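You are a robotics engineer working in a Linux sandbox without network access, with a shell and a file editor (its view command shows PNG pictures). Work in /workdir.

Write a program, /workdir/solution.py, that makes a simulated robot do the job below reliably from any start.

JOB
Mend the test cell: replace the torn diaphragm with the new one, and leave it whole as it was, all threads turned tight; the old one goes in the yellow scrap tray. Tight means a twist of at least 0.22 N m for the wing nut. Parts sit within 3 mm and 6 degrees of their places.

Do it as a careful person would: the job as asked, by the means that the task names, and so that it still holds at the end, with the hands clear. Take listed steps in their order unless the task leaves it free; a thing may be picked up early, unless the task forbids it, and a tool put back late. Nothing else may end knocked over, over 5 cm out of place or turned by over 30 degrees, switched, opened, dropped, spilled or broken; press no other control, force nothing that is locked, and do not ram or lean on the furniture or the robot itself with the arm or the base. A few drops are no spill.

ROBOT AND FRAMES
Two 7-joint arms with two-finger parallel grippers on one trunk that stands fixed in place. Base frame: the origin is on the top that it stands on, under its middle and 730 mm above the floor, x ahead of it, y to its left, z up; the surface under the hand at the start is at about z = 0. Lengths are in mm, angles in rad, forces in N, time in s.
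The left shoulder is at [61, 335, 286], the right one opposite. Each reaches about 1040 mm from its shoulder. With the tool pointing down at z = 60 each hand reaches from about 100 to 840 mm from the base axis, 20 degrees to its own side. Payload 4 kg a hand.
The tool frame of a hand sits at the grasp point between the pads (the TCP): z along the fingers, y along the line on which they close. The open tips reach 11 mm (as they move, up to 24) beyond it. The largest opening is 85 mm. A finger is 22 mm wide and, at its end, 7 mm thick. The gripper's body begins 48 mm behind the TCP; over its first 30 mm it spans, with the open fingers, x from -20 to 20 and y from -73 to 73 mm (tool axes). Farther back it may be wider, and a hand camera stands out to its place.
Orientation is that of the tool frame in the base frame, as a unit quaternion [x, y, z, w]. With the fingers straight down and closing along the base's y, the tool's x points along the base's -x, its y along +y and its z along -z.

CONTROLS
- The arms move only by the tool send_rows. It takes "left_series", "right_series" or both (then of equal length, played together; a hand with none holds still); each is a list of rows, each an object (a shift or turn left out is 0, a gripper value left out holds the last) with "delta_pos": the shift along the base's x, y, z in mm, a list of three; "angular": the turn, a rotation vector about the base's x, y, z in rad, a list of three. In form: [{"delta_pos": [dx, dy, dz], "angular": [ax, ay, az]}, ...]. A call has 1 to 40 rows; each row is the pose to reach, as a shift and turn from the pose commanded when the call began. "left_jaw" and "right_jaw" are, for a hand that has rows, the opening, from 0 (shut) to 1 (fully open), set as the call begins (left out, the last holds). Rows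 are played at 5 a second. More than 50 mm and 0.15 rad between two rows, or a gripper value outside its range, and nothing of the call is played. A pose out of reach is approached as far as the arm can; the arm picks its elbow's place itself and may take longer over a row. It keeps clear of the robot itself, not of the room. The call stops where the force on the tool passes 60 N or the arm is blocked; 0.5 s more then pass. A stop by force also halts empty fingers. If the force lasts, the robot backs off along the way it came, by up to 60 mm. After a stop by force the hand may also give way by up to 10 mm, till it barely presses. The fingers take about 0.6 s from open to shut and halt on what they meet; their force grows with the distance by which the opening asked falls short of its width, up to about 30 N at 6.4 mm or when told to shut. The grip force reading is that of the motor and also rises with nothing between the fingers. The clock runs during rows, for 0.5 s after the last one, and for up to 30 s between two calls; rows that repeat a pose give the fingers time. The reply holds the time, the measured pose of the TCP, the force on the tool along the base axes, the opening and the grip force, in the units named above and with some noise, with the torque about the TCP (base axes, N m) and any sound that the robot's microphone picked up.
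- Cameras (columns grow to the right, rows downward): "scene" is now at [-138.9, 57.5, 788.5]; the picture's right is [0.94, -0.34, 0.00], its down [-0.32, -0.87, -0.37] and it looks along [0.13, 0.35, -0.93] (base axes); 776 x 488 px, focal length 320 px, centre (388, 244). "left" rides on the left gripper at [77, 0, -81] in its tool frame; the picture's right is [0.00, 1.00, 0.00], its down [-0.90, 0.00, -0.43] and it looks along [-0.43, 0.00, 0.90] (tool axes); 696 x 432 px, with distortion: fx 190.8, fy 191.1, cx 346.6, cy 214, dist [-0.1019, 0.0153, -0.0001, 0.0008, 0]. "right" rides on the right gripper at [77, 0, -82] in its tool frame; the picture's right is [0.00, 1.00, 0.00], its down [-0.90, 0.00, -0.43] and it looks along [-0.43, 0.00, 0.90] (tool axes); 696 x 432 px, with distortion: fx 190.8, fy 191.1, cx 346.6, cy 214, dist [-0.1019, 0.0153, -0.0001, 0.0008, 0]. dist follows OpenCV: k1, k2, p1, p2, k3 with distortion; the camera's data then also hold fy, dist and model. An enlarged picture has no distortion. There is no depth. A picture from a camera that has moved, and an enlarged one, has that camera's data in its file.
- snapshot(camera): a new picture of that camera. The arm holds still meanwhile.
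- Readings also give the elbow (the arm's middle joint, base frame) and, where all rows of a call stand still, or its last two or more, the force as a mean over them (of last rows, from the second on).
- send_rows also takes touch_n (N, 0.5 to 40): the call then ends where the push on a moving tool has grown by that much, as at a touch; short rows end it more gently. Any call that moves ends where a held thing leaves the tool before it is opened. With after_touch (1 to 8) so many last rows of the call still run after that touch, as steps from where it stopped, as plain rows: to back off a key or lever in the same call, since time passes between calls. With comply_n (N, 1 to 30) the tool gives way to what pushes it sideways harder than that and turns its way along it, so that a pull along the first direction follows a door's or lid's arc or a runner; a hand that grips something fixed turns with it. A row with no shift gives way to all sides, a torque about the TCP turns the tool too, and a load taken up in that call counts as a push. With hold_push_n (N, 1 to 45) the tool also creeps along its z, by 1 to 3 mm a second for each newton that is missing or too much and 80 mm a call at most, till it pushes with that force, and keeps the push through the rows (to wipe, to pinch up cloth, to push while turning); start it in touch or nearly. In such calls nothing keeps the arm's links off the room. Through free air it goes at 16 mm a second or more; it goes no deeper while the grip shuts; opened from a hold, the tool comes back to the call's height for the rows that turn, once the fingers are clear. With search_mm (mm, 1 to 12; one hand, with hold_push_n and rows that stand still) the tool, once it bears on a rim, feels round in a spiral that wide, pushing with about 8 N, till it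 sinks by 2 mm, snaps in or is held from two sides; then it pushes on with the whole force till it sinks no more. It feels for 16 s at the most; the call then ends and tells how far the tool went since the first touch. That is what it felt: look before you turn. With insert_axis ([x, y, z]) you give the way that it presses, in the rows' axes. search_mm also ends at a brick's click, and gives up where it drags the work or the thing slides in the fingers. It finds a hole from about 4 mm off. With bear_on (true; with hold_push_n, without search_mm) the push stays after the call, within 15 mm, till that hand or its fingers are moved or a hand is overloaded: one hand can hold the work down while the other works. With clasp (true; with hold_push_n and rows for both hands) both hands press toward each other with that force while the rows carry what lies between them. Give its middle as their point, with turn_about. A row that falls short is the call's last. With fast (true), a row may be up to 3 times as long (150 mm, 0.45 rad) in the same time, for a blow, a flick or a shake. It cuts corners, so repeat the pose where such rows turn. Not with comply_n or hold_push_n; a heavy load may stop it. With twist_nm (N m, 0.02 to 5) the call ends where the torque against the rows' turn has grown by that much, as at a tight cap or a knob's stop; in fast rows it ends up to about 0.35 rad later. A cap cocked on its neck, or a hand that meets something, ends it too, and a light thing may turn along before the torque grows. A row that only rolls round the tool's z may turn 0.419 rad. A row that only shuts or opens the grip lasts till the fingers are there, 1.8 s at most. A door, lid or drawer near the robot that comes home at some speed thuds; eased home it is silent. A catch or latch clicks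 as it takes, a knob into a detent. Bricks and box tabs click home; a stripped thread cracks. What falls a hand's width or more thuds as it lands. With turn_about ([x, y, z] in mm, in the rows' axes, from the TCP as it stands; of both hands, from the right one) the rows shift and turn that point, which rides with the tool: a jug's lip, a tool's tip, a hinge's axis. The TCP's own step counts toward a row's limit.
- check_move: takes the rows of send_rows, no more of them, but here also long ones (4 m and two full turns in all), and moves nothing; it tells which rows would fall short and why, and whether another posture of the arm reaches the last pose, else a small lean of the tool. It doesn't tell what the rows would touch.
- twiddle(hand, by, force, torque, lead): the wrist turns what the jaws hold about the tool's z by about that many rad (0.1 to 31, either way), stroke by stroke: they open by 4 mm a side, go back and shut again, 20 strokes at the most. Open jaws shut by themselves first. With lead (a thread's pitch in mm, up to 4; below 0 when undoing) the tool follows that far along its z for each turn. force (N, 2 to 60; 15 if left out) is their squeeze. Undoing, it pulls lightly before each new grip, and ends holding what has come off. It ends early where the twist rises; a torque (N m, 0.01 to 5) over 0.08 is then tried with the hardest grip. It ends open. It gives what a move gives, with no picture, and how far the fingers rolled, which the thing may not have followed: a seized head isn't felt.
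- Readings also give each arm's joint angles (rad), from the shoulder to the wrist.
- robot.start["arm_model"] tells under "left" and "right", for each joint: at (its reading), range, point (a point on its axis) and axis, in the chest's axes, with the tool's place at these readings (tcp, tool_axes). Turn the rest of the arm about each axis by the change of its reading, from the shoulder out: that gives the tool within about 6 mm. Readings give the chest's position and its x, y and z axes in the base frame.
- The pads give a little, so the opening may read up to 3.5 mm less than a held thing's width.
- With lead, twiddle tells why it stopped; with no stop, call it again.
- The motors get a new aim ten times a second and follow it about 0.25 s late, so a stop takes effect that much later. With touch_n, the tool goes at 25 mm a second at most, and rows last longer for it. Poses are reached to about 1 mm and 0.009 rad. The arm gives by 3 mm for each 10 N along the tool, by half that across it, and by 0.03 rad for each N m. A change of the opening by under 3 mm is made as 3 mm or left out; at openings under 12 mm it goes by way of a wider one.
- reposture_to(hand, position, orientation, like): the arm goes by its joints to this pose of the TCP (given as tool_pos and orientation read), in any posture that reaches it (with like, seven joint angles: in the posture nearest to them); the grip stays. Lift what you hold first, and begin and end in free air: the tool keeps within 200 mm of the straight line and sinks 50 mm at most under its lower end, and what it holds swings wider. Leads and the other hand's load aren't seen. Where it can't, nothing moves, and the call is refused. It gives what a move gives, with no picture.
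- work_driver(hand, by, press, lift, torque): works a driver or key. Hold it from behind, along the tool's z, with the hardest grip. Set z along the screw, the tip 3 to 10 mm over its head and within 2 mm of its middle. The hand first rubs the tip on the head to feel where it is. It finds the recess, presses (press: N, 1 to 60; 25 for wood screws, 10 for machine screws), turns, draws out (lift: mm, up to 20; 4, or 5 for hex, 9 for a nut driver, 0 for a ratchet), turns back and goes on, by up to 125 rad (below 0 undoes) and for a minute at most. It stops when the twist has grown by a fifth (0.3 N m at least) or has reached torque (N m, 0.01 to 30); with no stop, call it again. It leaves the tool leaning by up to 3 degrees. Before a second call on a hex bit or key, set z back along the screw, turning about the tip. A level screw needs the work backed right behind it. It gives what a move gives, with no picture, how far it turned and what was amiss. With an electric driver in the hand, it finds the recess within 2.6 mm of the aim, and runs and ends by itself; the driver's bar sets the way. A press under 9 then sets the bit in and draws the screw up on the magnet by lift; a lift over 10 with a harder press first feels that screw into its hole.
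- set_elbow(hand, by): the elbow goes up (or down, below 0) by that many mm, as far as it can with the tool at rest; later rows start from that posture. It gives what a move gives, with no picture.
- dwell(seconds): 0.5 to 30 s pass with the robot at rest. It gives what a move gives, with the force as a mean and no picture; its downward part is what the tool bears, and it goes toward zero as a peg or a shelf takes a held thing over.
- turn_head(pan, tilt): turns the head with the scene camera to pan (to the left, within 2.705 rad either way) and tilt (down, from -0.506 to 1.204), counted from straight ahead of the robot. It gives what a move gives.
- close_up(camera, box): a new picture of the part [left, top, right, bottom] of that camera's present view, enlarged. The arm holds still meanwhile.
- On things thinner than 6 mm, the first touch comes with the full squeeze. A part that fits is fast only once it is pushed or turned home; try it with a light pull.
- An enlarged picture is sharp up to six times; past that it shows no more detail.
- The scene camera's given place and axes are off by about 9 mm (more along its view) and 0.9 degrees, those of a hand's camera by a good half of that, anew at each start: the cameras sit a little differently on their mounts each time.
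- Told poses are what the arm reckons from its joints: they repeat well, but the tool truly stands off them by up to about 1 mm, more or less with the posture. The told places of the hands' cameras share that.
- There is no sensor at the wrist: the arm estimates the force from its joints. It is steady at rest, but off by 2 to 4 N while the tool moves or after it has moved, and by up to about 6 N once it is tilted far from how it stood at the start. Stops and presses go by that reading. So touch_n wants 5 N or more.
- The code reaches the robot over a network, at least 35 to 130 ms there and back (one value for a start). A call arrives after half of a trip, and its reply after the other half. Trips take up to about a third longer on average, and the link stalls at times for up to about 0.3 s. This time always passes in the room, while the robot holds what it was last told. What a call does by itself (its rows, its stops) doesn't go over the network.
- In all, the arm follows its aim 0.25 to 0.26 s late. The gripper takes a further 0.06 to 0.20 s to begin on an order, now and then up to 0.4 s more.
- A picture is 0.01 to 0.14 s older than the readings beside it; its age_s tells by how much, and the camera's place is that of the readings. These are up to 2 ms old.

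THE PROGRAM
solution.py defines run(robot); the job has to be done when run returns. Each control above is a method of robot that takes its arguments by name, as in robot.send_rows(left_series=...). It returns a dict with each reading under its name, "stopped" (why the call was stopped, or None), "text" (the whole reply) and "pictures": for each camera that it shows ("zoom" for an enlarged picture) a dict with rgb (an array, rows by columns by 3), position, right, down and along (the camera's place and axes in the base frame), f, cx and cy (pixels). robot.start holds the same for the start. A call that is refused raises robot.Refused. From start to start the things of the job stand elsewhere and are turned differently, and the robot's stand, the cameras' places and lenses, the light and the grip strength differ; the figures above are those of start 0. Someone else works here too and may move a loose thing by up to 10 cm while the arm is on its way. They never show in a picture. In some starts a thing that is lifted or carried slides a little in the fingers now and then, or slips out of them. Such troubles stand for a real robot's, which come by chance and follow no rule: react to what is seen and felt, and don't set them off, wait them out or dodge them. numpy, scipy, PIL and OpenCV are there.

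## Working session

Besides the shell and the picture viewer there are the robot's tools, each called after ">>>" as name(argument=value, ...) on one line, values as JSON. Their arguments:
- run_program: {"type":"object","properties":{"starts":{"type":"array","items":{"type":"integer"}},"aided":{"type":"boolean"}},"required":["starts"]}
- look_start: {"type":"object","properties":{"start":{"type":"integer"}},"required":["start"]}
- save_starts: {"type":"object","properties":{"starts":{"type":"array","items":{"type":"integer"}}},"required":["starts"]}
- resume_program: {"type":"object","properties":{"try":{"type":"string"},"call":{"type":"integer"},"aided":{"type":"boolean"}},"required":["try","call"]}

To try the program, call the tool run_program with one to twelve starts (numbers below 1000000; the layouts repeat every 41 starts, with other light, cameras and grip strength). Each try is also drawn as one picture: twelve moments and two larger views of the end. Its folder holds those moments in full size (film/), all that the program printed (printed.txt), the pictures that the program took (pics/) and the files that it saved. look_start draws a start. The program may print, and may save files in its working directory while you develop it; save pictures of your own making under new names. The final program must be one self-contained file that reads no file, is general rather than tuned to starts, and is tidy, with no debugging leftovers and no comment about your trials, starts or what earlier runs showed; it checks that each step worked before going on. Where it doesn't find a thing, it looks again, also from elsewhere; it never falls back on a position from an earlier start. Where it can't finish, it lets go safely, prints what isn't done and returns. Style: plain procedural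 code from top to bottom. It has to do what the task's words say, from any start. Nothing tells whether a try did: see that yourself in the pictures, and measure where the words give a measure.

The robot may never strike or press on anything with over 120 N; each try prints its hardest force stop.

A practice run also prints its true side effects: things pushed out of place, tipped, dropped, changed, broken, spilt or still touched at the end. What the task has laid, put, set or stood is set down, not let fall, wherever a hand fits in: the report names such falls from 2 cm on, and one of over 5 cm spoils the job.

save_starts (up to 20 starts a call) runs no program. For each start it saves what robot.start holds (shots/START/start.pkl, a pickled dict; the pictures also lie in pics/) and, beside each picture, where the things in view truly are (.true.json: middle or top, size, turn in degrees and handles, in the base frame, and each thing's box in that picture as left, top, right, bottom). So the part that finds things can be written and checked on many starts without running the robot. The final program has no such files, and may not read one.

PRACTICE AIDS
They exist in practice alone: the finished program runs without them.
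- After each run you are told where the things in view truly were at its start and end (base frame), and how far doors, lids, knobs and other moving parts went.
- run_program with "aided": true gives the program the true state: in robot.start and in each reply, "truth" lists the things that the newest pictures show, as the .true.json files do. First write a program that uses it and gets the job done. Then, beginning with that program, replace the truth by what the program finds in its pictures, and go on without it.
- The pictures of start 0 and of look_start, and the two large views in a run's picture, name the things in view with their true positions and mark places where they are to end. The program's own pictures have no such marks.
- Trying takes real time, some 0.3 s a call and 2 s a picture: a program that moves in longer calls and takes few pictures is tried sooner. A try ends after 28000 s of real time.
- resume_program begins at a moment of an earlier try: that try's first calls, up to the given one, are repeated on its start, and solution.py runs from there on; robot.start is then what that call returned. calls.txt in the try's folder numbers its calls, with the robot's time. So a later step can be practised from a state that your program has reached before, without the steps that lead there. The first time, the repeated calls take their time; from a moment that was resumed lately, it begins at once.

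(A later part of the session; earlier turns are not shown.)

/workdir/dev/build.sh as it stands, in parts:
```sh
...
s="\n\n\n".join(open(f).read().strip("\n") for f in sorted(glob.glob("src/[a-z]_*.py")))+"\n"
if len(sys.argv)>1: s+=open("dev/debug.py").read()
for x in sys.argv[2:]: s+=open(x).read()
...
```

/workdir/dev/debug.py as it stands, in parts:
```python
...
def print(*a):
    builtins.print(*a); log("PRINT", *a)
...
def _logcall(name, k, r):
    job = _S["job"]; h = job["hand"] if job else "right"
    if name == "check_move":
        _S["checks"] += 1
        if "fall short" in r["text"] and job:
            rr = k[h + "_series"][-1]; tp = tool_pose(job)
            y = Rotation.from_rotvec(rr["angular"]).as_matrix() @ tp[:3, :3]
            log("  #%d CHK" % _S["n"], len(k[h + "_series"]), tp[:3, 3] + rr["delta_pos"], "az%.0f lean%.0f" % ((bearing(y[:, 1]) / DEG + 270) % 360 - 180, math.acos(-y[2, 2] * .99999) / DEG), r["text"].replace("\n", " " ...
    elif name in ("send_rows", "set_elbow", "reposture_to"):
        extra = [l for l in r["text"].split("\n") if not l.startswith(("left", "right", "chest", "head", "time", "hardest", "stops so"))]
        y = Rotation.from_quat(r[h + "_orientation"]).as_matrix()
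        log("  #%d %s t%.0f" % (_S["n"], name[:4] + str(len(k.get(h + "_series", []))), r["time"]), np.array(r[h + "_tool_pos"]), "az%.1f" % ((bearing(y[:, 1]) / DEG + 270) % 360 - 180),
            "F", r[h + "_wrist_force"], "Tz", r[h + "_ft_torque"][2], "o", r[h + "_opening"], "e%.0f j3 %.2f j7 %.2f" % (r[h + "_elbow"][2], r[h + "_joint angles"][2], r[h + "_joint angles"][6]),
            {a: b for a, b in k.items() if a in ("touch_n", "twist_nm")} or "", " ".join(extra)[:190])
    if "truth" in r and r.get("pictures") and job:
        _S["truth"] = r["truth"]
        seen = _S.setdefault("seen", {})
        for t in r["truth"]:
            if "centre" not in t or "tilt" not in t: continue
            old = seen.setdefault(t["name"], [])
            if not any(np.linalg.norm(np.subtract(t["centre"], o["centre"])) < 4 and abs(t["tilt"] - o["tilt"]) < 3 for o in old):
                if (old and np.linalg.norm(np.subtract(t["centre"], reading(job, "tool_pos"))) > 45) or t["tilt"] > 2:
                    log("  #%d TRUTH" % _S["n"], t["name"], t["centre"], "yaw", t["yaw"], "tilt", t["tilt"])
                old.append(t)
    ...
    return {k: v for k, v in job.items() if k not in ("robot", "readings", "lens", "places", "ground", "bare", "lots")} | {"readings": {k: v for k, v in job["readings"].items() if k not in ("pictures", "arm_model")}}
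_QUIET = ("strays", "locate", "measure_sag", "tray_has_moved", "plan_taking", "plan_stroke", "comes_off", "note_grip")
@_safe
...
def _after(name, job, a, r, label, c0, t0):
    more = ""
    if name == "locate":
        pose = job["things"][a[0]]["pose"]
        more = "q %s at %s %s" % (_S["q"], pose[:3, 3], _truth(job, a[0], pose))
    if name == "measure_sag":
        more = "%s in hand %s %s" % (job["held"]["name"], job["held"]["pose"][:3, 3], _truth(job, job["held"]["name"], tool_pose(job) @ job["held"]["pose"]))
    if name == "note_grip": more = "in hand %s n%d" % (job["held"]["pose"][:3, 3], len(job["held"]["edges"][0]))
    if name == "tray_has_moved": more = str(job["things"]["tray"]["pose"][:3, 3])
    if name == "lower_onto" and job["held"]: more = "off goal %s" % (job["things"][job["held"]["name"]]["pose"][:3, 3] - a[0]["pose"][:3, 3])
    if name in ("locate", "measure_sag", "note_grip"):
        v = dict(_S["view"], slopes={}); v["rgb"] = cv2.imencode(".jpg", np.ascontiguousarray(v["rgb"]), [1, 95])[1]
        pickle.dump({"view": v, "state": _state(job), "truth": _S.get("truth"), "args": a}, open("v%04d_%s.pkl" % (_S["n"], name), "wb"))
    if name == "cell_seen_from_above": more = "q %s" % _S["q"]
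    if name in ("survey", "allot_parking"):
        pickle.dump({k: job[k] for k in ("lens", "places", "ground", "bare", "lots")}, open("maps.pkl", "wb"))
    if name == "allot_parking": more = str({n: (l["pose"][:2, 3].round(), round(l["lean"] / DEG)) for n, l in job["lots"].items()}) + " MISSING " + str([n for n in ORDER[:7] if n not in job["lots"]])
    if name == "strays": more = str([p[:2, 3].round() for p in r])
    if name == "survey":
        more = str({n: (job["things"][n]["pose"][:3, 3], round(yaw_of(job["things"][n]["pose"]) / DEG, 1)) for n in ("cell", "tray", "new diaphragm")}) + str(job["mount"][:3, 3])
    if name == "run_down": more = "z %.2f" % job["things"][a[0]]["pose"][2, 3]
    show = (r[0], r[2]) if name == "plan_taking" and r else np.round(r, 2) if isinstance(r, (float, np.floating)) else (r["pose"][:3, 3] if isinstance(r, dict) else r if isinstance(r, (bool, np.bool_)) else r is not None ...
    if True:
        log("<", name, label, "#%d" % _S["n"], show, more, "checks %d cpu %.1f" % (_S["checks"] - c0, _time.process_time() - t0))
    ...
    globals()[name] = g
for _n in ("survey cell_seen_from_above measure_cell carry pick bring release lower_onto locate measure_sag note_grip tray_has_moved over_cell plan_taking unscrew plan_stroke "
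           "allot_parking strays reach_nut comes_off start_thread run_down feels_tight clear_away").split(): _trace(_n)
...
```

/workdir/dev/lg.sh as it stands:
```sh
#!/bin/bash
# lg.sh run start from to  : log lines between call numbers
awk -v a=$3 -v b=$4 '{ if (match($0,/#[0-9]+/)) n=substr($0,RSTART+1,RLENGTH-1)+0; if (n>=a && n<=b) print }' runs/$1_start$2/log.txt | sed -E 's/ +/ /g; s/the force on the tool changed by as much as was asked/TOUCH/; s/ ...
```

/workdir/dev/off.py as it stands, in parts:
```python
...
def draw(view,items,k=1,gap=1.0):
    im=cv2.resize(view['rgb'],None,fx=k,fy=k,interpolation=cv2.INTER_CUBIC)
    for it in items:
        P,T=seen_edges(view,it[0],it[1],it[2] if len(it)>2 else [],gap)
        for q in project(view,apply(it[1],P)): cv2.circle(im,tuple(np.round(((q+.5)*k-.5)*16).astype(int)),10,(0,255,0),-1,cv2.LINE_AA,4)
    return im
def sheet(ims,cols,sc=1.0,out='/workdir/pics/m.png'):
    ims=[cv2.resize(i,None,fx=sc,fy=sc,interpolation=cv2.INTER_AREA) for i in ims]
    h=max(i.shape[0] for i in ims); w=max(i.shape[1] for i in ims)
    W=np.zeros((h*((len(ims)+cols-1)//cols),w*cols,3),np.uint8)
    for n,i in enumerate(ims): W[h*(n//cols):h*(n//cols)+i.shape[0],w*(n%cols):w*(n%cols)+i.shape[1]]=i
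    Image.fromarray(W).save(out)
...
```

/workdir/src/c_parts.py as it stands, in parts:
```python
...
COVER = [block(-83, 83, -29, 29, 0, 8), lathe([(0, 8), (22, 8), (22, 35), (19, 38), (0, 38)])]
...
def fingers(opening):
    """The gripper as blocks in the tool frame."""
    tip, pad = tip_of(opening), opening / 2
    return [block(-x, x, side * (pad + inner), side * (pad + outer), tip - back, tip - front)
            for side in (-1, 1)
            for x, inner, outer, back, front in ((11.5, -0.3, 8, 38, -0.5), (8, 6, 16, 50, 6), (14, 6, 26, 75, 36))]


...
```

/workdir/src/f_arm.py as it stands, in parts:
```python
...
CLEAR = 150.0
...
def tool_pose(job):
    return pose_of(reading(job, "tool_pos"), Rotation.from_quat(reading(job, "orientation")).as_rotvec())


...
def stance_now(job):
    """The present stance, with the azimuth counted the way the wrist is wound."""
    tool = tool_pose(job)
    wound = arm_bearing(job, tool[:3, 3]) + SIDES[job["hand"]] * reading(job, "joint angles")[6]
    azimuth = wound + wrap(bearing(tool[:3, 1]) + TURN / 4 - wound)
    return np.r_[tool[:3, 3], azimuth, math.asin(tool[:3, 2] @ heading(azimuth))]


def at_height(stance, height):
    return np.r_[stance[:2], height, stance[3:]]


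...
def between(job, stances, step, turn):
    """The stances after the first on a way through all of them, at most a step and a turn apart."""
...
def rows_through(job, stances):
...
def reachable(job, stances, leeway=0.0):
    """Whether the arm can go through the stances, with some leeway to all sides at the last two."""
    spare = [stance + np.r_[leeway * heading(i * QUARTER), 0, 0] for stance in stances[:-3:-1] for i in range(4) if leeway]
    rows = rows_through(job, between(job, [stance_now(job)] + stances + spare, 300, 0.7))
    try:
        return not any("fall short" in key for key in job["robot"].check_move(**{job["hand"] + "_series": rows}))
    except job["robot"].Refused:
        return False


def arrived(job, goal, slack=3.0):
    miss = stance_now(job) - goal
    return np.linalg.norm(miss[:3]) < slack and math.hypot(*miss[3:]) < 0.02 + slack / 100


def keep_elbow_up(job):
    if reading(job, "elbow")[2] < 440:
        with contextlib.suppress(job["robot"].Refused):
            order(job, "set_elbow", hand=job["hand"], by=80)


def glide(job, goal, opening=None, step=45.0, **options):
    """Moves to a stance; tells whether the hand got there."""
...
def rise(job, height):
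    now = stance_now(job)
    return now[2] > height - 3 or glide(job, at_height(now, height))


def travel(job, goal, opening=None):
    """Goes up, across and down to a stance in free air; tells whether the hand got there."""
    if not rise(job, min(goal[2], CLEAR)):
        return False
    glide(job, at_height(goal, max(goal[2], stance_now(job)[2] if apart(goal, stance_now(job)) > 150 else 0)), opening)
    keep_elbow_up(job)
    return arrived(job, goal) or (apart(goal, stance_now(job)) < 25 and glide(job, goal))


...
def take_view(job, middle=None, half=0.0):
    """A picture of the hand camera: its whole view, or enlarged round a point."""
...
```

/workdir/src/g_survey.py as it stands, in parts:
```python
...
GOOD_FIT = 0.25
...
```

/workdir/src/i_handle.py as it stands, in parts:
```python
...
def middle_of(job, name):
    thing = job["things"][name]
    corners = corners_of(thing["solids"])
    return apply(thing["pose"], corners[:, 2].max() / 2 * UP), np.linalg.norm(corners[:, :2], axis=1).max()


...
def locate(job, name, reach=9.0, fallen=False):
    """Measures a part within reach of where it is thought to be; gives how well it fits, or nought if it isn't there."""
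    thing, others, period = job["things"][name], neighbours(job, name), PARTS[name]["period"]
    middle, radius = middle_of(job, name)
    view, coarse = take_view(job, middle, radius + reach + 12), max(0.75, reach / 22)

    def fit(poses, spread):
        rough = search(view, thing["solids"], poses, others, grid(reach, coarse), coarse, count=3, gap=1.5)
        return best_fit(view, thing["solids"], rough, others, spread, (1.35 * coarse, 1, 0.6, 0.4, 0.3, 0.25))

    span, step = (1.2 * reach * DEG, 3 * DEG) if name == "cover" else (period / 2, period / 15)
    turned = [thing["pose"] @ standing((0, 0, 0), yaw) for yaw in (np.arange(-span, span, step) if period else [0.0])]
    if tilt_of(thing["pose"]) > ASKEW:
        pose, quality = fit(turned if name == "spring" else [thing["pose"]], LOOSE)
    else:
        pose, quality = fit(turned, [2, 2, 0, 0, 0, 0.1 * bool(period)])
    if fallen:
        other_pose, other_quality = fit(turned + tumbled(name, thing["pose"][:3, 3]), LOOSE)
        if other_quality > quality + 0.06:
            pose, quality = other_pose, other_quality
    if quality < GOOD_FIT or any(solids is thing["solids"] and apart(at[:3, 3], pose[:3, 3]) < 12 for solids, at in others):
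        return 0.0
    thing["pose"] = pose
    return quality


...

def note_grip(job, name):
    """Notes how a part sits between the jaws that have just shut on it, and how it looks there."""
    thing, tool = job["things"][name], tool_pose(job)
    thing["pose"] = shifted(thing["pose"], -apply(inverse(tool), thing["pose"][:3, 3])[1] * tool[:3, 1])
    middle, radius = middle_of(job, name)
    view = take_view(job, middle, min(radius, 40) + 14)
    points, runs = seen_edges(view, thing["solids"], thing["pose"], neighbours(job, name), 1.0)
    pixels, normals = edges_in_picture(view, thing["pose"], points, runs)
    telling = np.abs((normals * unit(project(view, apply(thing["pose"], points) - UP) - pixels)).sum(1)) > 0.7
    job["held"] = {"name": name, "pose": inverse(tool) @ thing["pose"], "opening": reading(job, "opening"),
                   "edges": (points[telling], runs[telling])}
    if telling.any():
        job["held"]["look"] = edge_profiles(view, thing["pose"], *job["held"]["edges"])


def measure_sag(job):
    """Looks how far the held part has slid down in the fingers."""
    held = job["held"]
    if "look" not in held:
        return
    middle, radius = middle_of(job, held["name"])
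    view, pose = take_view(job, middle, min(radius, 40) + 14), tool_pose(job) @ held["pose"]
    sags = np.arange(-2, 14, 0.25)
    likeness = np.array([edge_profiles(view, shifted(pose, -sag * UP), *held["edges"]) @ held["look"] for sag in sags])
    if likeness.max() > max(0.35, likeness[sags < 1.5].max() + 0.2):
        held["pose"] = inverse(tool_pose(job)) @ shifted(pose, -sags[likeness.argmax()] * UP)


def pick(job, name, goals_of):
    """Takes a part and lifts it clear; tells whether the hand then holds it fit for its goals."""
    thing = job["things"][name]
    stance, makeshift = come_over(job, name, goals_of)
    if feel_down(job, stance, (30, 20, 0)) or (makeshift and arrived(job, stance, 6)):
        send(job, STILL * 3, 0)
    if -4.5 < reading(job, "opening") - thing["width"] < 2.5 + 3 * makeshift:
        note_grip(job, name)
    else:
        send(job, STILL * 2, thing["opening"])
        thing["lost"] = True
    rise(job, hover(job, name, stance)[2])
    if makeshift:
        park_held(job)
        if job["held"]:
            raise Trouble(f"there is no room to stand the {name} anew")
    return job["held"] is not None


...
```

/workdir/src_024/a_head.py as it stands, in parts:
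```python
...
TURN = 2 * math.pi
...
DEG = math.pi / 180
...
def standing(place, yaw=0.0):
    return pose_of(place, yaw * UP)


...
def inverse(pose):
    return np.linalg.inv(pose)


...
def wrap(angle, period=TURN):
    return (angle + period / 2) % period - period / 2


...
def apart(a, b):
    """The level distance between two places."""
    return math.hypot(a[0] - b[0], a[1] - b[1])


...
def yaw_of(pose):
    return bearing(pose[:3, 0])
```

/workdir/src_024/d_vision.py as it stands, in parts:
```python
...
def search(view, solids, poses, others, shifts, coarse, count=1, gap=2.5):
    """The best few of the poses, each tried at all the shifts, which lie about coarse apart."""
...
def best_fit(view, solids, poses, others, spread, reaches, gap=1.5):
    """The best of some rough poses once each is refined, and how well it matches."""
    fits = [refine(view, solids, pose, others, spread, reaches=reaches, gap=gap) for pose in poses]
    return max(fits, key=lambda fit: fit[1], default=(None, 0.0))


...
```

```bash
cd /workdir; dev/lg.sh 027 27 474 640 150 | grep -v CHK | head -70;  dev/lg.sh 027 27 474 640 150 | grep -c CHK; for s in 17 20 28 29 31 32 33 34 37 38; do echo -n "$s: "; grep "< carry\|< unscrew\|< start_thread\|< survey\|< allot" runs/027_start$s/log.txt | grep -o "#[0-9]*" | tr -d '#' | awk '{printf "%d ", $1-p; p=$1}'; echo; done
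```

```text
 #475 send1 t734 [-49.2 179.3 141.5] az59.7 F [0.1, 0.5, -1.1] Tz 0.1 o 0.0 e601 j3 -0.58 j7 -1.08 STOP 1 : the held thing left the tool
 #477 send1 t735 [-49.2 179.4 150.3] az59.7 F [-0.4, 0.7, -1.2] Tz -0.07 o 0.0 e604 j3 -0.58 j7 -1.07 
 #478 send8 t737 [-99.5 172.7 239.8] az6.9 F [0.5, -1.3, 0.0] Tz 0.18 o 85.2 e635 j3 -0.37 j7 -1.92 
 #479 TRUTH cell cover [-61.0, 190.0, 19.0] yaw -127.0 tilt 0
 #479 TRUTH square bung [-220.0, -90.0, 9.0] yaw -125.0 tilt 0
 < strays ['cover'] #479 True [([-64., 189.])] cpu 0.3
 < locate ['cover'] #480 0.63 q [0.63, 0.63, 0.49, 0.63, 0.63, 0.47] at [-60.31 190.05 0. ] err [0.69 0.05 0. ] yaw 52.8 true -127.0 tilt 0/0.0 cpu 14
 < locate ['cover'] #481 0.63 q [0.63, 0.49, 0.43, 0.63, 0.49, 0.43] at [-60.46 190.17 0. ] err [0.54 0.17 0. ] yaw 52.8 true -127.0 tilt 0/0.0 cpu 17
 < plan_taking ['cover'] #483 (([-60.46, 190.17, 39. , 1.31, 0. ]), ([155.38, 226.73, 92. , 1.17, -0. ])) checks 2 cpu 0.1
 #484 send10 t773 [-60. 189.9 137.7] az75.0 F [0.8, -0.6, 2.1] Tz 0.15 o 65.2 e587 j3 -0.63 j7 -0.86 
 < locate ['cover'] #485 0.58 q [0.58, 0.56, 0.26] at [-61.12 190.52 0. ] err [-0.12 0.52 0. ] yaw 52.7 true -127.0 tilt 0/0.0 cpu 1.2
 #486 send2 t775 [-60.9 190.1 68.7] az74.9 F [0.0, 1.0, 1.2] Tz 0.27 o 65.2 e560 j3 -0.57 j7 -0.90 
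 #487 send2 t776 [-60.9 190.5 59.4] az74.9 F [-0.1, 0.8, 1.4] Tz 0.11 o 65.2 e556 j3 -0.56 j7 -0.90 {'touch_n': 12} 
 #488 send5 t778 [-60.8 191. 38.9] az74.9 F [0.2, -1.3, 1.4] Tz 0.05 o 65.2 e546 j3 -0.54 j7 -0.92 {'touch_n': 12} 
 #489 send3 t779 [-60.7 190.7 38.8] az75.2 F [-0.1, -0.1, 0.4] Tz 0.04 o 43.6 e545 j3 -0.55 j7 -0.91 
 < note_grip ['cover'] #490 False in hand [-0.12 -0. 38.8 ] n261 cpu 0.1
 #491 send3 t780 [-61. 190.5 139.1] az75.2 F [-0.9, -0.1, -1.2] Tz -0.05 o 43.6 e588 j3 -0.63 j7 -0.85 
 < pick ['cover', 'seat'] #491 True checks 4 cpu 34.1
 > bring ['cover', 'seat'] #491
 #493 send9 t783 [155.7 227.7 138.6] az67.6 F [-0.4, -0.8, -2.2] Tz -0.01 o 43.6 e570 j3 -0.60 j7 -0.55 
 > lower_onto [] #493
 < measure_sag [] #494 False cover in hand [-0.12 -0. 38.8 ] err [0.68 0.47 1.8 ] yaw 45.1 true -130.0 tilt 0/0.2 cpu 0.1
 #495 send1 t784 [154.8 226.6 144.4] az67.0 F [-0.3, -0.3, -1.8] Tz 0.02 o 43.6 e573 j3 -0.60 j7 -0.55 
 #496 send2 t785 [155.5 226.7 138.2] az67.6 F [-0.6, -0.2, -1.4] Tz 0.18 o 43.6 e569 j3 -0.60 j7 -0.54 {'touch_n': 12} 
 #497 send2 t786 [155.6 227.6 130.2] az67.6 F [-1.0, -1.1, -0.4] Tz 0.01 o 43.6 e567 j3 -0.59 j7 -0.55 {'touch_n': 12} 
 #498 send30 t790 [156. 227.5 109.4] az67.6 F [0.4, -0.4, -0.7] Tz 0.03 o 43.6 e560 j3 -0.58 j7 -0.56 {'touch_n': 6} STOP 18 : TOUCH; the commanded po
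 #499 send16 t792 [156. 227.7 109.4] az67.6 F [0.5, -0.3, -0.8] Tz 0.08 o 43.6 e560 j3 -0.58 j7 -0.56 {'touch_n': 10} STOP 5 : TOUCH; the commanded po
 #500 send1 t793 [155.8 226.8 145.1] az67.6 F [0.4, 0.0, -1.8] Tz 0.06 o 43.6 e574 j3 -0.59 j7 -0.54 
 < measure_sag [] #501 False cover in hand [-0.12 -0. 38.8 ] err [-0.29 0.52 1.3 ] yaw 45.1 true -130.0 tilt 0/0.1 cpu 0.1
 #502 send1 t794 [155.6 228. 144.1] az67.6 F [0.5, -0.5, -2.1] Tz 0.01 o 43.6 e573 j3 -0.59 j7 -0.54 
 #503 send2 t794 [155.5 227.9 138.2] az67.0 F [0.6, -0.2, -1.3] Tz 0.24 o 43.6 e571 j3 -0.58 j7 -0.55 {'touch_n': 12} 
 #504 send2 t795 [156.3 227.3 130.6] az67.5 F [0.1, -0.7, -1.4] Tz -0.04 o 43.6 e569 j3 -0.58 j7 -0.55 {'touch_n': 12} 
 #505 send30 t800 [156.6 227.7 109.5] az67.5 F [-0.3, -0.2, -2.2] Tz -0.02 o 43.6 e561 j3 -0.56 j7 -0.55 {'touch_n': 6} STOP 18 : TOUCH; the commanded
 #506 send16 t801 [156.6 228. 109.6] az67.5 F [-0.3, -0.1, -2.2] Tz 0.01 o 43.6 e561 j3 -0.56 j7 -0.55 {'touch_n': 10} STOP 5 : TOUCH; the commanded p
 #507 send1 t802 [156.4 227.4 143.8] az67.5 F [0.4, 0.5, -2.2] Tz 0.05 o 43.6 e574 j3 -0.58 j7 -0.53 
 < measure_sag [] #508 False cover in hand [-0.12 -0. 38.8 ] err [0.31 0.12 1. ] yaw 45.0 true -130.0 tilt 0/0.1 cpu 0.1
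 #509 send1 t803 [154.8 228.2 145.7] az67.5 F [0.1, 0.4, -2.0] Tz 0.04 o 43.6 e574 j3 -0.58 j7 -0.53 
 #510 send2 t804 [155.6 227.2 137.7] az67.5 F [0.7, -0.5, -2.0] Tz 0.09 o 43.6 e572 j3 -0.57 j7 -0.54 {'touch_n': 12} 
 #511 send2 t805 [154.5 227.1 130.6] az67.0 F [0.0, -0.3, -1.3] Tz 0.08 o 43.6 e570 j3 -0.57 j7 -0.55 {'touch_n': 12} 
 #512 send30 t809 [154.5 227.8 109.4] az67.0 F [0.5, -0.6, -1.2] Tz 0.01 o 43.6 e562 j3 -0.55 j7 -0.56 {'touch_n': 6} STOP 18 : TOUCH; the commanded p
 #513 send16 t810 [154.4 228. 109.4] az67.0 F [0.4, -0.7, -1.7] Tz -0.06 o 43.6 e562 j3 -0.55 j7 -0.56 {'touch_n': 10} STOP 5 : TOUCH; the commanded p
 #514 send1 t811 [154.5 227.3 144.6] az67.0 F [0.0, -0.9, -2.5] Tz -0.04 o 43.6 e575 j3 -0.56 j7 -0.54 
 < measure_sag [] #515 False cover in hand [-0.12 -0. 38.8 ] err [ 0.43 -0.01 1.8 ] yaw 44.5 true -130.0 tilt 0/0.1 cpu 0.1
 #516 send1 t812 [154.7 226.8 145.3] az67.4 F [0.1, -0.7, -2.1] Tz -0.11 o 43.6 e576 j3 -0.57 j7 -0.53 
 #517 send2 t813 [154.8 227.3 137.3] az67.4 F [0.3, -1.3, -1.2] Tz -0.09 o 43.6 e573 j3 -0.56 j7 -0.53 {'touch_n': 12} 
 #518 send2 t814 [154.9 227.3 131.2] az67.4 F [0.9, -0.8, -1.4] Tz 0.1 o 43.6 e570 j3 -0.56 j7 -0.53 {'touch_n': 12} 
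 #519 send31 t818 [155.2 227.2 109.3] az67.4 F [1.1, 0.6, -1.1] Tz -0.06 o 43.6 e562 j3 -0.55 j7 -0.55 {'touch_n': 6} STOP 19 : TOUCH; the commanded p
 #520 send16 t820 [155.1 227.4 109.3] az67.4 F [0.9, 0.4, -1.2] Tz 0.06 o 43.6 e562 j3 -0.54 j7 -0.54 {'touch_n': 10} STOP 5 : TOUCH; the commanded po
 #521 send1 t821 [154. 226.4 144.7] az67.6 F [-0.8, 0.0, -2.3] Tz -0.07 o 43.6 e576 j3 -0.56 j7 -0.52 
 < measure_sag [] #522 False cover in hand [-0.12 -0. 38.8 ] err [-0.12 1.1 1.9 ] yaw 45.1 true -129.0 tilt 0/0.2 cpu 0.1
 #523 send1 t822 [155.3 227.1 145.2] az67.6 F [-0.5, 0.1, -1.8] Tz -0.04 o 43.6 e575 j3 -0.56 j7 -0.52 
 #524 send2 t823 [156.2 226.8 137.5] az67.6 F [-0.2, -0.5, -1.4] Tz 0.1 o 43.6 e573 j3 -0.56 j7 -0.52 {'touch_n': 12} 
 #525 send2 t824 [154.5 226. 130.7] az67.2 F [0.0, -0.1, -1.7] Tz 0.03 o 43.6 e572 j3 -0.55 j7 -0.54 {'touch_n': 12} 
 #526 send30 t828 [154.9 225.7 109.4] az67.0 F [0.3, -2.1, -1.9] Tz -0.12 o 43.6 e565 j3 -0.53 j7 -0.55 {'touch_n': 6} STOP 18 : TOUCH; the commanded 
 #527 send16 t829 [154.9 226.1 109.4] az67.0 F [0.3, -1.8, -2.0] Tz -0.11 o 43.2 e565 j3 -0.53 j7 -0.55 {'touch_n': 10} STOP 5 : TOUCH; the commanded 
 #528 send1 t830 [154.9 226. 145.1] az67.0 F [-0.4, -1.0, -3.4] Tz 0.05 o 43.2 e578 j3 -0.55 j7 -0.53 
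 < measure_sag [] #529 False cover in hand [-0.12 -0. 38.8 ] err [-0.17 0.83 1.3 ] yaw 44.5 true -130.0 tilt 0/0.4 cpu 0.1
 #530 send1 t831 [155.8 226.2 143.8] az67.6 F [-0.7, -1.4, -3.1] Tz 0.11 o 43.2 e576 j3 -0.55 j7 -0.52 
 #531 send2 t832 [156.6 226.4 138.6] az67.5 F [-0.6, -1.5, -2.6] Tz 0.07 o 43.2 e575 j3 -0.55 j7 -0.51 {'touch_n': 12} 
 #532 send2 t833 [155.6 226.3 130.7] az67.6 F [0.4, -2.2, -2.3] Tz 0.1 o 43.2 e573 j3 -0.54 j7 -0.52 {'touch_n': 12} 
 #533 send30 t837 [155.2 226.2 109.2] az67.5 F [-1.0, -1.6, -0.2] Tz -0.02 o 43.2 e565 j3 -0.53 j7 -0.53 {'touch_n': 6} STOP 17 : TOUCH; the commanded
 #534 send16 t838 [155.2 226.4 109.1] az67.5 F [-1.1, -1.6, -0.8] Tz 0.06 o 43.2 e565 j3 -0.53 j7 -0.53 {'touch_n': 10} STOP 5 : TOUCH; the commanded 
 #535 send1 t839 [155. 226.2 145.7] az67.0 F [0.0, -0.6, -2.2] Tz -0.04 o 43.2 e577 j3 -0.53 j7 -0.52 
 < measure_sag [] #536 False cover in hand [-0.12 -0. 38.8 ] err [0.01 0.85 1.9 ] yaw 44.5 true -130.0 tilt 1/0.2 cpu 0.1
 #537 send1 t840 [157.1 226.8 144.2] az67.4 F [-0.6, -0.2, -2.2] Tz 0.04 o 43.2 e578 j3 -0.54 j7 -0.51 
 #538 send2 t841 [156. 227.3 137.3] az67.4 F [-0.1, -0.4, -1.3] Tz 0.03 o 43.2 e575 j3 -0.53 j7 -0.51 {'touch_n': 12} 
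 #539 send2 t842 [155.9 227.1 130.8] az67.6 F [0.4, -0.5, -1.3] Tz -0.1 o 43.2 e571 j3 -0.53 j7 -0.52 {'touch_n': 12} 
 #540 send31 t847 [156.1 227.2 109.3] az67.6 F [1.6, 0.2, -2.0] Tz 0.07 o 43.2 e564 j3 -0.51 j7 -0.53 {'touch_n': 6} STOP 19 : TOUCH; the commanded po
 #541 send16 t848 [156. 227.9 109.2] az67.6 F [1.6, 0.1, -1.6] Tz -0.13 o 43.2 e563 j3 -0.51 j7 -0.53 {'touch_n': 10} STOP 5 : TOUCH; the commanded po
 #542 send1 t849 [155.7 226.2 144.2] az67.6 F [0.3, -0.9, -2.8] Tz 0.1 o 43.2 e577 j3 -0.53 j7 -0.50 
0
17: 37 17 66 10 75 10 24 21 20 21 21 23 21 21 21 20 23 21 21 71 
20: 37 21 66 10 67 11 24 21 42 21 20 23 23 21 21 20 21 21 21 79 
28: 37 20 66 10 75 11 24 21 20 21 21 24 22 20 21 20 21 21 37 71 
29: 37 18 66 10 67 10 24 22 22 21 22 23 21 41 21 38 21 20 20 72 
31: 36 16 66 10 75 11 24 20 20 21 21 24 26 20 21 21 21 21 35 72 
32: 37 16 66 10 75 11 24 21 20 21 21 24 22 20 21 20 21 21 21 71 
33: 37 16 66 10 75 10 24 21 20 21 21 24 22 20 22 20 21 21 21 71 
34: 37 16 66 11 75 10 24 20 20 21 21 25 50 21 22 20 40 20 21 71 
37: 37 16 66 11 67 10 24 21 20 21 21 22 21 20 21 20 21 31 22 73 
38: 37 19 66 11 75 11 24 21 20 21 21 22 28 20 22 81 26 21 21 71 
```

```bash
cd /workdir; F='s/  */ /g; s/array//g; s/checks//'; awk '/#429 /,/< carry/' runs/027_start38/log.txt | grep "TRUTH\|locate\|plan_taking\|lower_onto \[\] .*off\|note_grip\|CHK" | grep -v "plug\|bung\|stud cap\|grommet" | sed "$F" | cut -c1-190; echo ======; awk '/> carry \[.clamp ring., .seat/,/< carry/' runs/027_start34/log.txt | grep "TRUTH\|locate\|plan_taking\|lower_onto \[\] .*off\|note_grip" | sed "$F" | cut -c1-170 | head -5;  awk '/> carry \[.new dia/,/< carry/' runs/027_start34/log.txt | sed "$F" | grep -v "plug\|bung\|stud cap\|grommet\|send" | cut -c1-190 | head -30
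```

```text
 #433 TRUTH spring [230.0, 321.0, 19.0] yaw 119.0 tilt 162
 < locate ['spring'] #434 0.37 q [0.28, 0.28, 0.28, 0.36, 0.34, 0.37] at [233.4 318.48 4.48] err [ 2.92 2.06 -0.24] yaw -179.1 true 119.0 tilt 162/17.9  0 cpu 19.8
 < locate ['spring'] #435 0.31 q [0.31, 0.29, 0.29, 0.34, 0.35, 0.32] at [233.06 320.05 0. ] err [ 3.06 -0.95 -4. ] yaw -63.2 true 119.0 tilt 162/0.0  0 cpu 17.7
 < locate ['spring'] #436 0.0 q [0.13, 0.04, 0.03, 0.11, 0.15, 0.11] at [ 71.16 228.61 0. ] err [-158.84 -92.39 -4. ] yaw 45.0 true 119.0 tilt 162/0.0  0 cpu 17.3
 < plan_taking ['spring'] #438 (([230.67, 322.56, 40.21, 0.53, 0.14]), ([217.89, 344.45, 39.57, 2.88, 0.27]))  2 cpu 0.1
 < locate ['spring'] #440 0.32 q [0.31, 0.32, 0.3] at [227.36 316.52 3.65] err [-2.51 0.24 -1.11] yaw -144.6 true 119.0 tilt 162/18.3  0 cpu 2.3
 < plan_taking ['spring'] #442 (([225.75, 320.24, 39.34, 0.79, 0.14]), ([ 20.82, 207.65, 38.2 , 1.05, 0.38]))  2 cpu 0.1
 < locate ['spring'] #444 0.37 q [0.37, 0.36, 0.35] at [227.96 317. 3.29] err [-1.44 0.98 -1.57] yaw -156.9 true 119.0 tilt 162/19.6  0 cpu 2.5
 < note_grip ['spring'] #449 False in hand [-7.93 0. 35.31] n259  0 cpu 0.2
 #455 TRUTH spring [216.0, 349.0, 111.0] yaw -150.0 tilt 177
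 < lower_onto [] #459 True off goal [-1.15 0.49 -0.38]  0 cpu 0.1
 < locate ['spring'] #462 0.5 q [0.5, 0.49, 0.5] at [214.03 350.1 -0. ]  0 cpu 2.4
 < plan_taking ['spring'] #465 (([214.03, 350.1 , 35.5 , 0.27, 0. ]), ([154.74, 226.46, 80.5 , 0.79, 0. ]))  2 cpu 0.1
 < locate ['spring'] #468 0.55 q [0.55, 0.55, 0.54] at [213.11 349.95 0. ]  0 cpu 2.4
 #473 TRUTH spring [215.0, 350.0, 15.0] yaw -150.0 tilt 180
 < note_grip ['spring'] #473 False in hand [ 0. -0. 35.8] n414  0 cpu 0.2
 #477 TRUTH spring [157.0, 228.0, 96.0] yaw -121.0 tilt 180
 #484 TRUTH spring [157.0, 227.0, 102.0] yaw -121.0 tilt 180
 < lower_onto [] #496 True off goal [-0.32 1.43 -0.2 ]  0 cpu 0.5
 #499 TRUTH spring [156.0, 228.0, 60.0] yaw -121.0 tilt 180
 < locate ['spring'] #499 0.49 q [0.43, 0.45, 0.49] at [154.11 227.93 45. ] err [-1.89 -0.07 -0. ] yaw 120.1 true -121.0 tilt 180/0.0  0 cpu 2.1
======
 < plan_taking ['clamp ring'] #398 (([117.77, 116.92, 26. , 0.79, 0. ]), ([226.37, 226.65, 65. , 0.79, 0. ]))  2 cpu 0.1
 < locate ['clamp ring'] #401 0.49 q [0.49, 0.17, 0.2] at [117.71 117.13 -0. ] err [-0.29 0.13 -0. ] yaw 45.3 true -135.0 tilt 0/0.0  0 cpu 0.7
 < note_grip ['clamp ring'] #406 False in hand [-0.07 -0. 26.6 ] n439  0 cpu 0.2
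 < lower_onto [] #414 True off goal [ 0.05 -0.15 0.35]  0 cpu 0.2
 < locate ['clamp ring'] #417 0.55 q [0.55, 0.51, 0.18] at [225.99 226.24 39. ] err [-0.01 0.24 0. ] yaw 45.0 true -139.0 tilt 0/0.0  0 cpu 0.8
 > carry ['new diaphragm', 'seat'] #347
 > pick ['new diaphragm', 'seat'] #347
 > over_cell ['new diaphragm'] #347
 #351 repo0 t629 [227.1 226.5 239.6] az38.2 F [-1.0, 0.5, -1.3] Tz 0.18 o 35.5 e586 j3 -0.63 j7 -0.87 
 < over_cell ['new diaphragm'] #351 False  0 cpu 0.0
 #352 CHK 14 [ 43.2 212.9 117.19] az30 lean8 right hand would fall short: row 5, 6, 7, 8, 9, 11, 12, 13, 14 (row 5: the arm would meet the other arm; short by 21.0 mm and 0.017 rad; no clear
 #353 CHK 14 [ 42.95 213.5 117.19] az15 lean8 right hand would fall short: row 12 (row 12: the arm would meet the other arm; short by 5.0 mm and 0.0 rad; another posture of the arm reaches t
 #354 CHK 14 [ 47.14 212.38 117.19] az135 lean8 right hand would fall short: row 4, 5, 6, 7, 8, 9, 10, 11, 12, 13, 14 (row 4: the arm would meet the other arm; short by 27.0 mm and 0.175 rad
 #355 CHK 14 [ 47.54 212.9 117.19] az150 lean8 right hand would fall short: row 4, 5, 6, 7, 8, 9, 10, 11, 12, 13, 14 (row 4: the arm would meet the other arm; short by 28.0 mm and 0.209 rad;
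 #356 CHK 14 [ 43.2 215.4 117.19] az30 lean8 right hand would fall short: row 5, 6, 7, 8, 9, 10, 11, 12, 13, 14 (row 5: the arm would meet the other arm; short by 21.0 mm and 0.017 rad; no c
 < plan_taking ['new diaphragm'] #358 (([ 42.95, 217. , 32.08, 0.26, 0.14]), ([224.6 , 224.88, 68.08, 0.79, 0.14]))  7 cpu 0.2
 < strays ['new diaphragm'] #363 True [([ 45., 218.]), ([109., 260.])]  0 cpu 0.3
 < locate ['new diaphragm'] #364 0.68 q [0.68, 0.24, 0.23, 0.7, 0.34, 0.4] at [ 45.85 217.99 -0. ] err [-0.15 0.99 -0.5 ] yaw 90.0 true 61.0 tilt 0/0.0  0 cpu 7.5
 < locate ['new diaphragm'] #365 0.66 q [0.66, 0.22, 0.23, 0.7, 0.37, 0.35] at [ 45.82 217.96 -0. ] err [-0.18 0.96 -0.5 ] yaw 90.0 true 61.0 tilt 0/0.0  0 cpu 7.7
 < locate ['new diaphragm'] #366 0.0 q [0.08, 0.05, 0.05, 0.22, 0.24, 0.19] at [109.22 260.19 0. ] err [63.22 43.19 -0.5 ] yaw 26.6 true 61.0 tilt 0/0.0  0 cpu 7.9
 #367 CHK 11 [ 43.69 213.24 117.19] az30 lean8 right hand would fall short: row 2, 3, 4, 5, 6, 7, 8, 9, 10, 11 (row 2: the arm would meet the other arm; short by 29.0 mm and 0.105 rad; no cl
 #368 CHK 12 [ 43.44 213.84 117.19] az15 lean8 right hand would fall short: row 4, 5, 6, 9, 10 (row 4: the arm would meet the robot's body; short by 54.0 mm and 0.0 rad; another posture of t
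 #369 CHK 12 [ 47.63 212.72 117.19] az135 lean8 right hand would fall short: row 2, 3, 4, 5, 6, 7, 8, 9, 10, 11, 12 (row 2: the arm would meet the other arm; short by 24.0 mm and 0.244 rad; 
 #370 CHK 13 [ 48.02 213.24 117.19] az150 lean8 right hand would fall short: row 4, 5, 6, 7, 8, 10, 11, 12 (row 4: the arm would meet the robot's body; short by 4.0 mm and 0.052 rad; another
 #371 CHK 11 [ 43.69 215.74 117.19] az30 lean8 right hand would fall short: row 2, 3, 4, 5, 6, 7, 8, 9, 10, 11 (row 2: the arm would meet the other arm; short by 29.0 mm and 0.105 rad; no cl
 #372 CHK 12 [ 43.44 216.34 117.19] az15 lean8 right hand would fall short: row 4, 5, 6, 9, 10 (row 4: the arm would meet the robot's body; short by 54.0 mm and 0.0 rad; another posture of t
 #373 CHK 12 [ 47.63 215.22 117.19] az135 lean8 right hand would fall short: row 2, 3, 4, 5, 6, 7, 8, 9, 10, 11, 12 (row 2: the arm would meet the other arm; short by 24.0 mm and 0.244 rad; 
 #374 CHK 13 [ 48.02 215.74 117.19] az150 lean8 right hand would fall short: row 4, 5, 6, 7, 8, 9, 10, 11, 12, 13 (row 4: the arm would meet the robot's body; short by 4.0 mm and 0.052 rad; 
 #375 CHK 13 [ 48.02 213.24 117.19] az-30 lean8 right hand would fall short: row 4, 5, 6, 7, 8, 9, 10, 11, 12, 13 (row 4: the arm would meet the other arm; short by 46.0 mm and 0.524 rad; an
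 #376 CHK 13 [ 47.63 212.72 117.19] az-45 lean8 right hand would fall short: row 4, 5, 6, 7, 8, 9, 10, 11, 12, 13 (row 4: the arm would meet the other arm; short by 41.0 mm and 0.541 rad; an
 < plan_taking ['new diaphragm'] #378 (([ 47.11, 215.83, 32.08, -1.05, -0.14]), ([228.14, 228.43, 68.08, 0.79, -0.14]))  12 cpu 0.2
 < locate ['new diaphragm'] #380 0.55 q [0.55, 0.25, 0.23] at [ 45.78 217.99 -0. ] err [-0.22 0.99 -0.5 ] yaw 90.0 true 61.0 tilt 0/0.0  0 cpu 0.6
 < note_grip ['new diaphragm'] #385 False in hand [ 1.18 -0. 32.15] n198  0 cpu 0.1
 < pick ['new diaphragm', 'seat'] #386 True  20 cpu 24.6
 > bring ['new diaphragm', 'seat'] #386
```

```bash
cd /workdir; cat > dev/tw.py <<'E'
exec(open('/workdir/dev/off.py').read())
def ld(f):
    d=pickle.load(open(f,'rb')); v=d['view']; v['rgb']=cv2.imdecode(v['rgb'],1); return v,d['state'],d['truth'],d['args']
ims=[]
for d in sorted(glob.glob('/workdir/runs/02[47]_start*')):
  out=[]
  for f in sorted(glob.glob(d+'/v*measure_sag.pkl')):
    v,job,truth,a=ld(f)
    if job['held']['name']!='cover': continue
    pose=tool_pose(job)@job['held']['pose']; t=[x for x in truth if x['name']=='cell cover'][0]
    rough=search(v,COVER,[pose@standing((0,0,0),y*DEG) for y in range(-15,16)],[],np.zeros((1,3)),1.0,count=3,gap=1.5)
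    p,q=best_fit(v,COVER,rough,[],[1,1,1,0.01,0.01,0.05],(1.5,1,.6,.4,.3,.25))
    out.append('%.1f/%.1f(%.2f)'%(wrap(yaw_of(p)-yaw_of(pose))/DEG,wrap(t['yaw']*DEG-yaw_of(pose),TURN/2)/DEG,q))
    if len(ims)<4 and len(out)==2 and d[-2:] in('27','20','38','t0'): ims.append(draw(v,[(COVER,p)]))
  print(d[-11:],*out[:4])
sheet(ims,2,0.8)
E
python3 dev/tw.py
```

```text
/024_start0 -0.3/-0.3(0.44) -0.0/-0.3(0.54)
024_start14 0.2/0.2(0.39) 0.1/-0.1(0.33)
024_start17 0.1/0.0(0.54) -0.4/0.2(0.51)
024_start18 -0.0/-0.1(0.56) 0.2/0.1(0.42)
024_start19 0.0/-0.1(0.45) 0.4/0.5(0.37)
024_start20 3.7/0.4(0.06) -4.9/0.3(0.08)
024_start21 0.0/-0.0(0.45) -0.3/-0.2(0.40)
024_start22 -0.2/-0.1(0.49) 0.5/0.3(0.47)
024_start24 -0.3/-0.1(0.57) 0.1/-0.1(0.46)
024_start25 0.0/0.1(0.52) 0.2/0.5(0.46)
/024_start3 -0.3/0.2(0.54) -0.0/0.4(0.61)
024_start36 0.1/0.1(0.47)
027_start17 0.2/0.2(0.52) 0.0/-0.1(0.51)
027_start20 0.0/0.1(0.51) -0.2/-0.2(0.55)
027_start27 0.2/0.2(0.50) 4.7/4.9(0.53) 4.8/4.9(0.53) 5.5/5.0(0.50)
027_start28 -0.0/-0.2(0.52) 0.2/-0.2(0.46)
027_start29 0.0/-0.1(0.53) -0.2/-0.0(0.44)
027_start30 -0.2/0.0(0.61)
027_start31 -2.6/-2.8(0.51) 0.4/-0.1(0.52)
027_start32 0.1/0.1(0.53) 0.1/0.4(0.49)
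027_start33 -0.1/0.3(0.48) 0.1/0.0(0.46)
027_start34 0.0/-0.6(0.45) 0.0/0.2(0.36)
027_start37 -0.2/0.1(0.59) -0.1/-0.3(0.53)
027_start38 -0.3/-0.0(0.62) -0.1/-0.3(0.46)
```

View /workdir/pics/m.png

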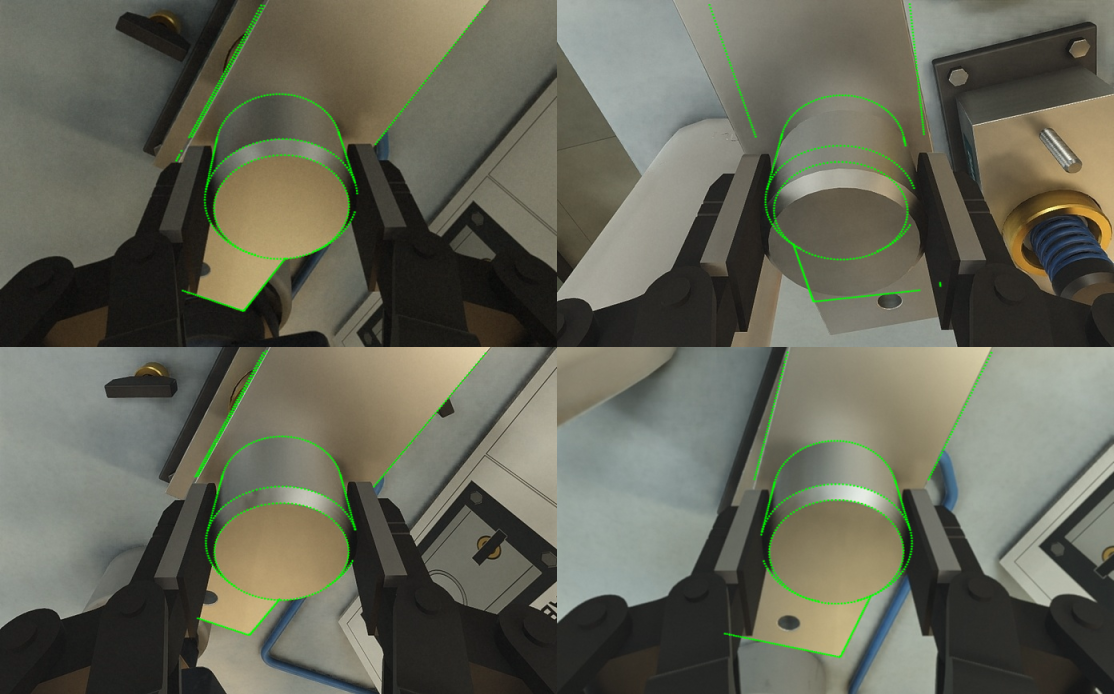

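```bash
cd /workdir; dev/lg.sh 027 34 359 362 200; dev/lg.sh 027 34 379 392 140 | grep send;  grep -h "CHK" runs/027_start*/log.txt | grep -o "(row [0-9]*: [^;]*" | sed 's/(row [0-9]*: //' | sort | uniq -c; for d in runs/027_*; do echo -n "$(grep -c CHK $d/log.txt)/$(grep -c check_move $d/calls.txt) "; done
```

```text
 #359 send6 t632 [ 43.1 217.4 240. ] az14.9 F [1.3, 0.6, -2.8] Tz 0.14 o 35.5 e621 j3 -0.51 j7 -1.68 
 #360 send3 t633 [ 42.4 217.3 158.8] az15.1 F [0.5, 1.1, -1.8] Tz 0.05 o 35.5 e602 j3 -0.47 j7 -1.74 
 #362 send6 t635 [ 17.5 176.1 240.1] az56.5 F [1.0, 0.3, -2.1] Tz -0.08 o 85.1 e626 j3 -0.77 j7 -1.02 
 #379 send16 t664 [ 47.4 215. 117.8] az-60.0 F [-0.6, 0.1, -2.3] Tz 0.11 o 34.9 e613 j3 -0.23 j7 -2.70 
 #381 send2 t666 [ 47. 216.4 61.7] az-60.0 F [0.0, 0.9, -0.4] Tz 0.0 o 34.9 e589 j3 -0.20 j7 -2.71 
 #382 send2 t667 [ 46.9 216. 52.6] az-60.1 F [0.6, -0.7, -2.5] Tz 0.13 o 34.9 e584 j3 -0.20 j7 -2.70 {'touch_n': 12} 
 #383 send5 t668 [ 47.5 215. 31.9] az-60.1 F [2.3, 0.7, -1.6] Tz 0.14 o 34.9 e574 j3 -0.19 j7 -2.69 {'touch_n': 12} 
 #384 send3 t670 [ 47.5 215.1 32. ] az-59.6 F [1.5, 0.6, -1.2] Tz 0.14 o 11.5 e574 j3 -0.19 j7 -2.69 
 #386 send2 t671 [ 46.6 215.4 117.3] az-59.5 F [0.4, 0.7, -2.8] Tz -0.03 o 11.5 e613 j3 -0.23 j7 -2.70 
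 #388 send16 t675 [228.5 229.2 117.2] az44.8 F [-0.3, 0.9, -1.5] Tz 0.15 o 11.5 e512 j3 -0.67 j7 -0.76 
 #390 send1 t676 [228.9 228.5 93.3] az45.2 F [1.2, 2.0, -2.6] Tz 0.02 o 11.5 e502 j3 -0.69 j7 -0.78 
 #391 send2 t677 [229.5 229.7 87.4] az45.1 F [-0.1, 1.3, -2.3] Tz 0.12 o 11.5 e499 j3 -0.69 j7 -0.77 {'touch_n': 12} 
 #392 send2 t678 [228.6 229.1 79.9] az44.7 F [0.7, 0.8, -2.6] Tz 0.1 o 11.5 e496 j3 -0.68 j7 -0.79 {'touch_n': 12} 
    376 the arm would meet the other arm
      6 the arm would meet the robot's body
2/70 7/79 7/83 4/76 5/79 328/374 0/69 0/69 0/69 21/96 0/71 8/84 
```

```bash
cd /workdir; cp -r src src_027; python3 - <<'E'
def sub(f,a,b):
    s=open(f).read(); assert s.count(a)==1,(f,a,s.count(a)); open(f,'w').write(s.replace(a,b))
sub('src/f_arm.py','''    rows = rows_through(job, between(job, [stance_now(job)] + stances + spare, 300, 0.7))
''','''    ways = (between(job, [stance_now(job)] + stances + spare, 30 * size, 0.12 * size) for size in 1.2 ** np.arange(30))
    rows = rows_through(job, next(way for way in ways if len(way) <= 40))
''')
sub('src/f_arm.py','''    """Goes up, across and down to a stance in free air; tells whether the hand got there."""
    if not rise(job, min(goal[2], CLEAR)):
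        return False
    glide(job, at_height(goal, max(goal[2], stance_now(job)[2] if apart(goal, stance_now(job)) > 150 else 0)), opening)
    keep_elbow_up(job)
    return arrived(job, goal) or (apart(goal, stance_now(job)) < 25 and glide(job, goal))
''','''    """Goes up, across and down to a stance in free air, or back if it falls short; tells whether the hand got there."""
    if not rise(job, min(goal[2], CLEAR)):
        return False
    start = stance_now(job)
    glide(job, at_height(goal, max(goal[2], start[2] if apart(goal, start) > 150 else 0)), opening)
    keep_elbow_up(job)
    if arrived(job, goal) or (apart(goal, stance_now(job)) < 25 and glide(job, goal)):
        return True
    glide(job, at_height(start, max(start[2], stance_now(job)[2])))
    return False
''')
sub('src/i_handle.py','''def note_grip(job, name):''','''def view_in_hand(job, name):
    middle, radius = middle_of(job, name)
    return take_view(job, middle, min(radius, 40) + 14)


def note_grip(job, name):''')
sub('src/i_handle.py','''    middle, radius = middle_of(job, name)
    view = take_view(job, middle, min(radius, 40) + 14)
    points, runs''','''    view = view_in_hand(job, name)
    points, runs''')
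sub('src/i_handle.py','''def measure_sag(job):
    """Looks how far the held part has slid down in the fingers."""
    held = job["held"]
    if "look" not in held:
        return
    middle, radius = middle_of(job, held["name"])
    view, pose = take_view(job, middle, min(radius, 40) + 14), tool_pose(job) @ held["pose"]
    sags = np.arange(-2, 14, 0.25)
''','''def measure_sag(job, view):
    """Sees how far the held part has slid down in the fingers."""
    held = job["held"]
    if "look" not in held:
        return
    pose, sags = tool_pose(job) @ held["pose"], np.arange(-2, 14, 0.25)
''')
sub('src/i_handle.py','''def pick(job, name, goals_of):''','''def measure_twist(job, view):
    """Sees how far the held cover has turned about its round boss; gives that angle."""
    pose = tool_pose(job) @ job["held"]["pose"]
    turned = [pose @ standing((0, 0, 0), yaw) for yaw in np.arange(-15, 16) * DEG]
    rough = search(view, COVER, turned, [], np.zeros((1, 3)), 1.0, count=3, gap=1.5)
    seen, quality = best_fit(view, COVER, rough, [], [1, 1, 1, 0.01, 0.01, 0.05], (1.5, 1, 0.6, 0.4, 0.3, 0.25))
    twist = yaw_of(inverse(pose) @ seen) if quality > GOOD_FIT else 0.0
    if abs(twist) < 0.8 * DEG:
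        return 0.0
    job["held"]["pose"] = job["held"]["pose"] @ standing((0, 0, 0), twist)
    return twist


def pick(job, name, goals_of):''')
sub('src/i_handle.py','''        measure_sag(job)
''','''        view = view_in_hand(job, held["name"])
        measure_sag(job, view)
        if held["name"] == "cover":
            azimuth -= measure_twist(job, view)
''')
sub('dev/debug.py','locate measure_sag note_grip tray','locate measure_sag measure_twist note_grip tray')
sub('dev/debug.py','_QUIET = ("strays",','_QUIET = ("measure_twist", "strays",')
sub('dev/debug.py','"truth": _S.get("truth"), "args": a}','"truth": _S.get("truth"), "args": a if name != "measure_sag" else ()}')
sub('dev/debug.py','''        y = Rotation.from_quat(r[h + "_orientation"]).as_matrix()
''','''        extra += ["SHORT " + l[:150] for l in r["text"].split("\\n") if l.startswith(("left", "right")) and "short" in l]
        y = Rotation.from_quat(r[h + "_orientation"]).as_matrix()
''')
sub('dev/debug.py','np.round(r, 2) if isinstance','np.round(r, 3) if isinstance')
E
dev/build.sh debug; SLIP=0.02 MISS=0.1 python3 dev/mock.py 0 36 2>&1 | tail; grep -c -i "traceback\|DEBUGERR" /tmp/mk/log.txt; grep twist\ /tmp/mk/log.txt 2>/dev/null; grep measure_twist /tmp/mk/log.txt | head -3
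```

```text
1829 solution.py
The first wing nut has slipped out of the fingers.
The test cell is mended and the torn diaphragm lies in the tray.
0 468 80 3080 26.7
The spring cap has slipped out of the fingers.
The spring cap has slipped out of the fingers.
The test cell is mended and the torn diaphragm lies in the tray.
36 469 81 3156 20.4
0
    < measure_twist [] #160 0.0  checks 0 cpu 0.9
    < measure_twist [] #406 0.0  checks 0 cpu 0.9
    < measure_twist [] #750 0.0  checks 0 cpu 1.0
```

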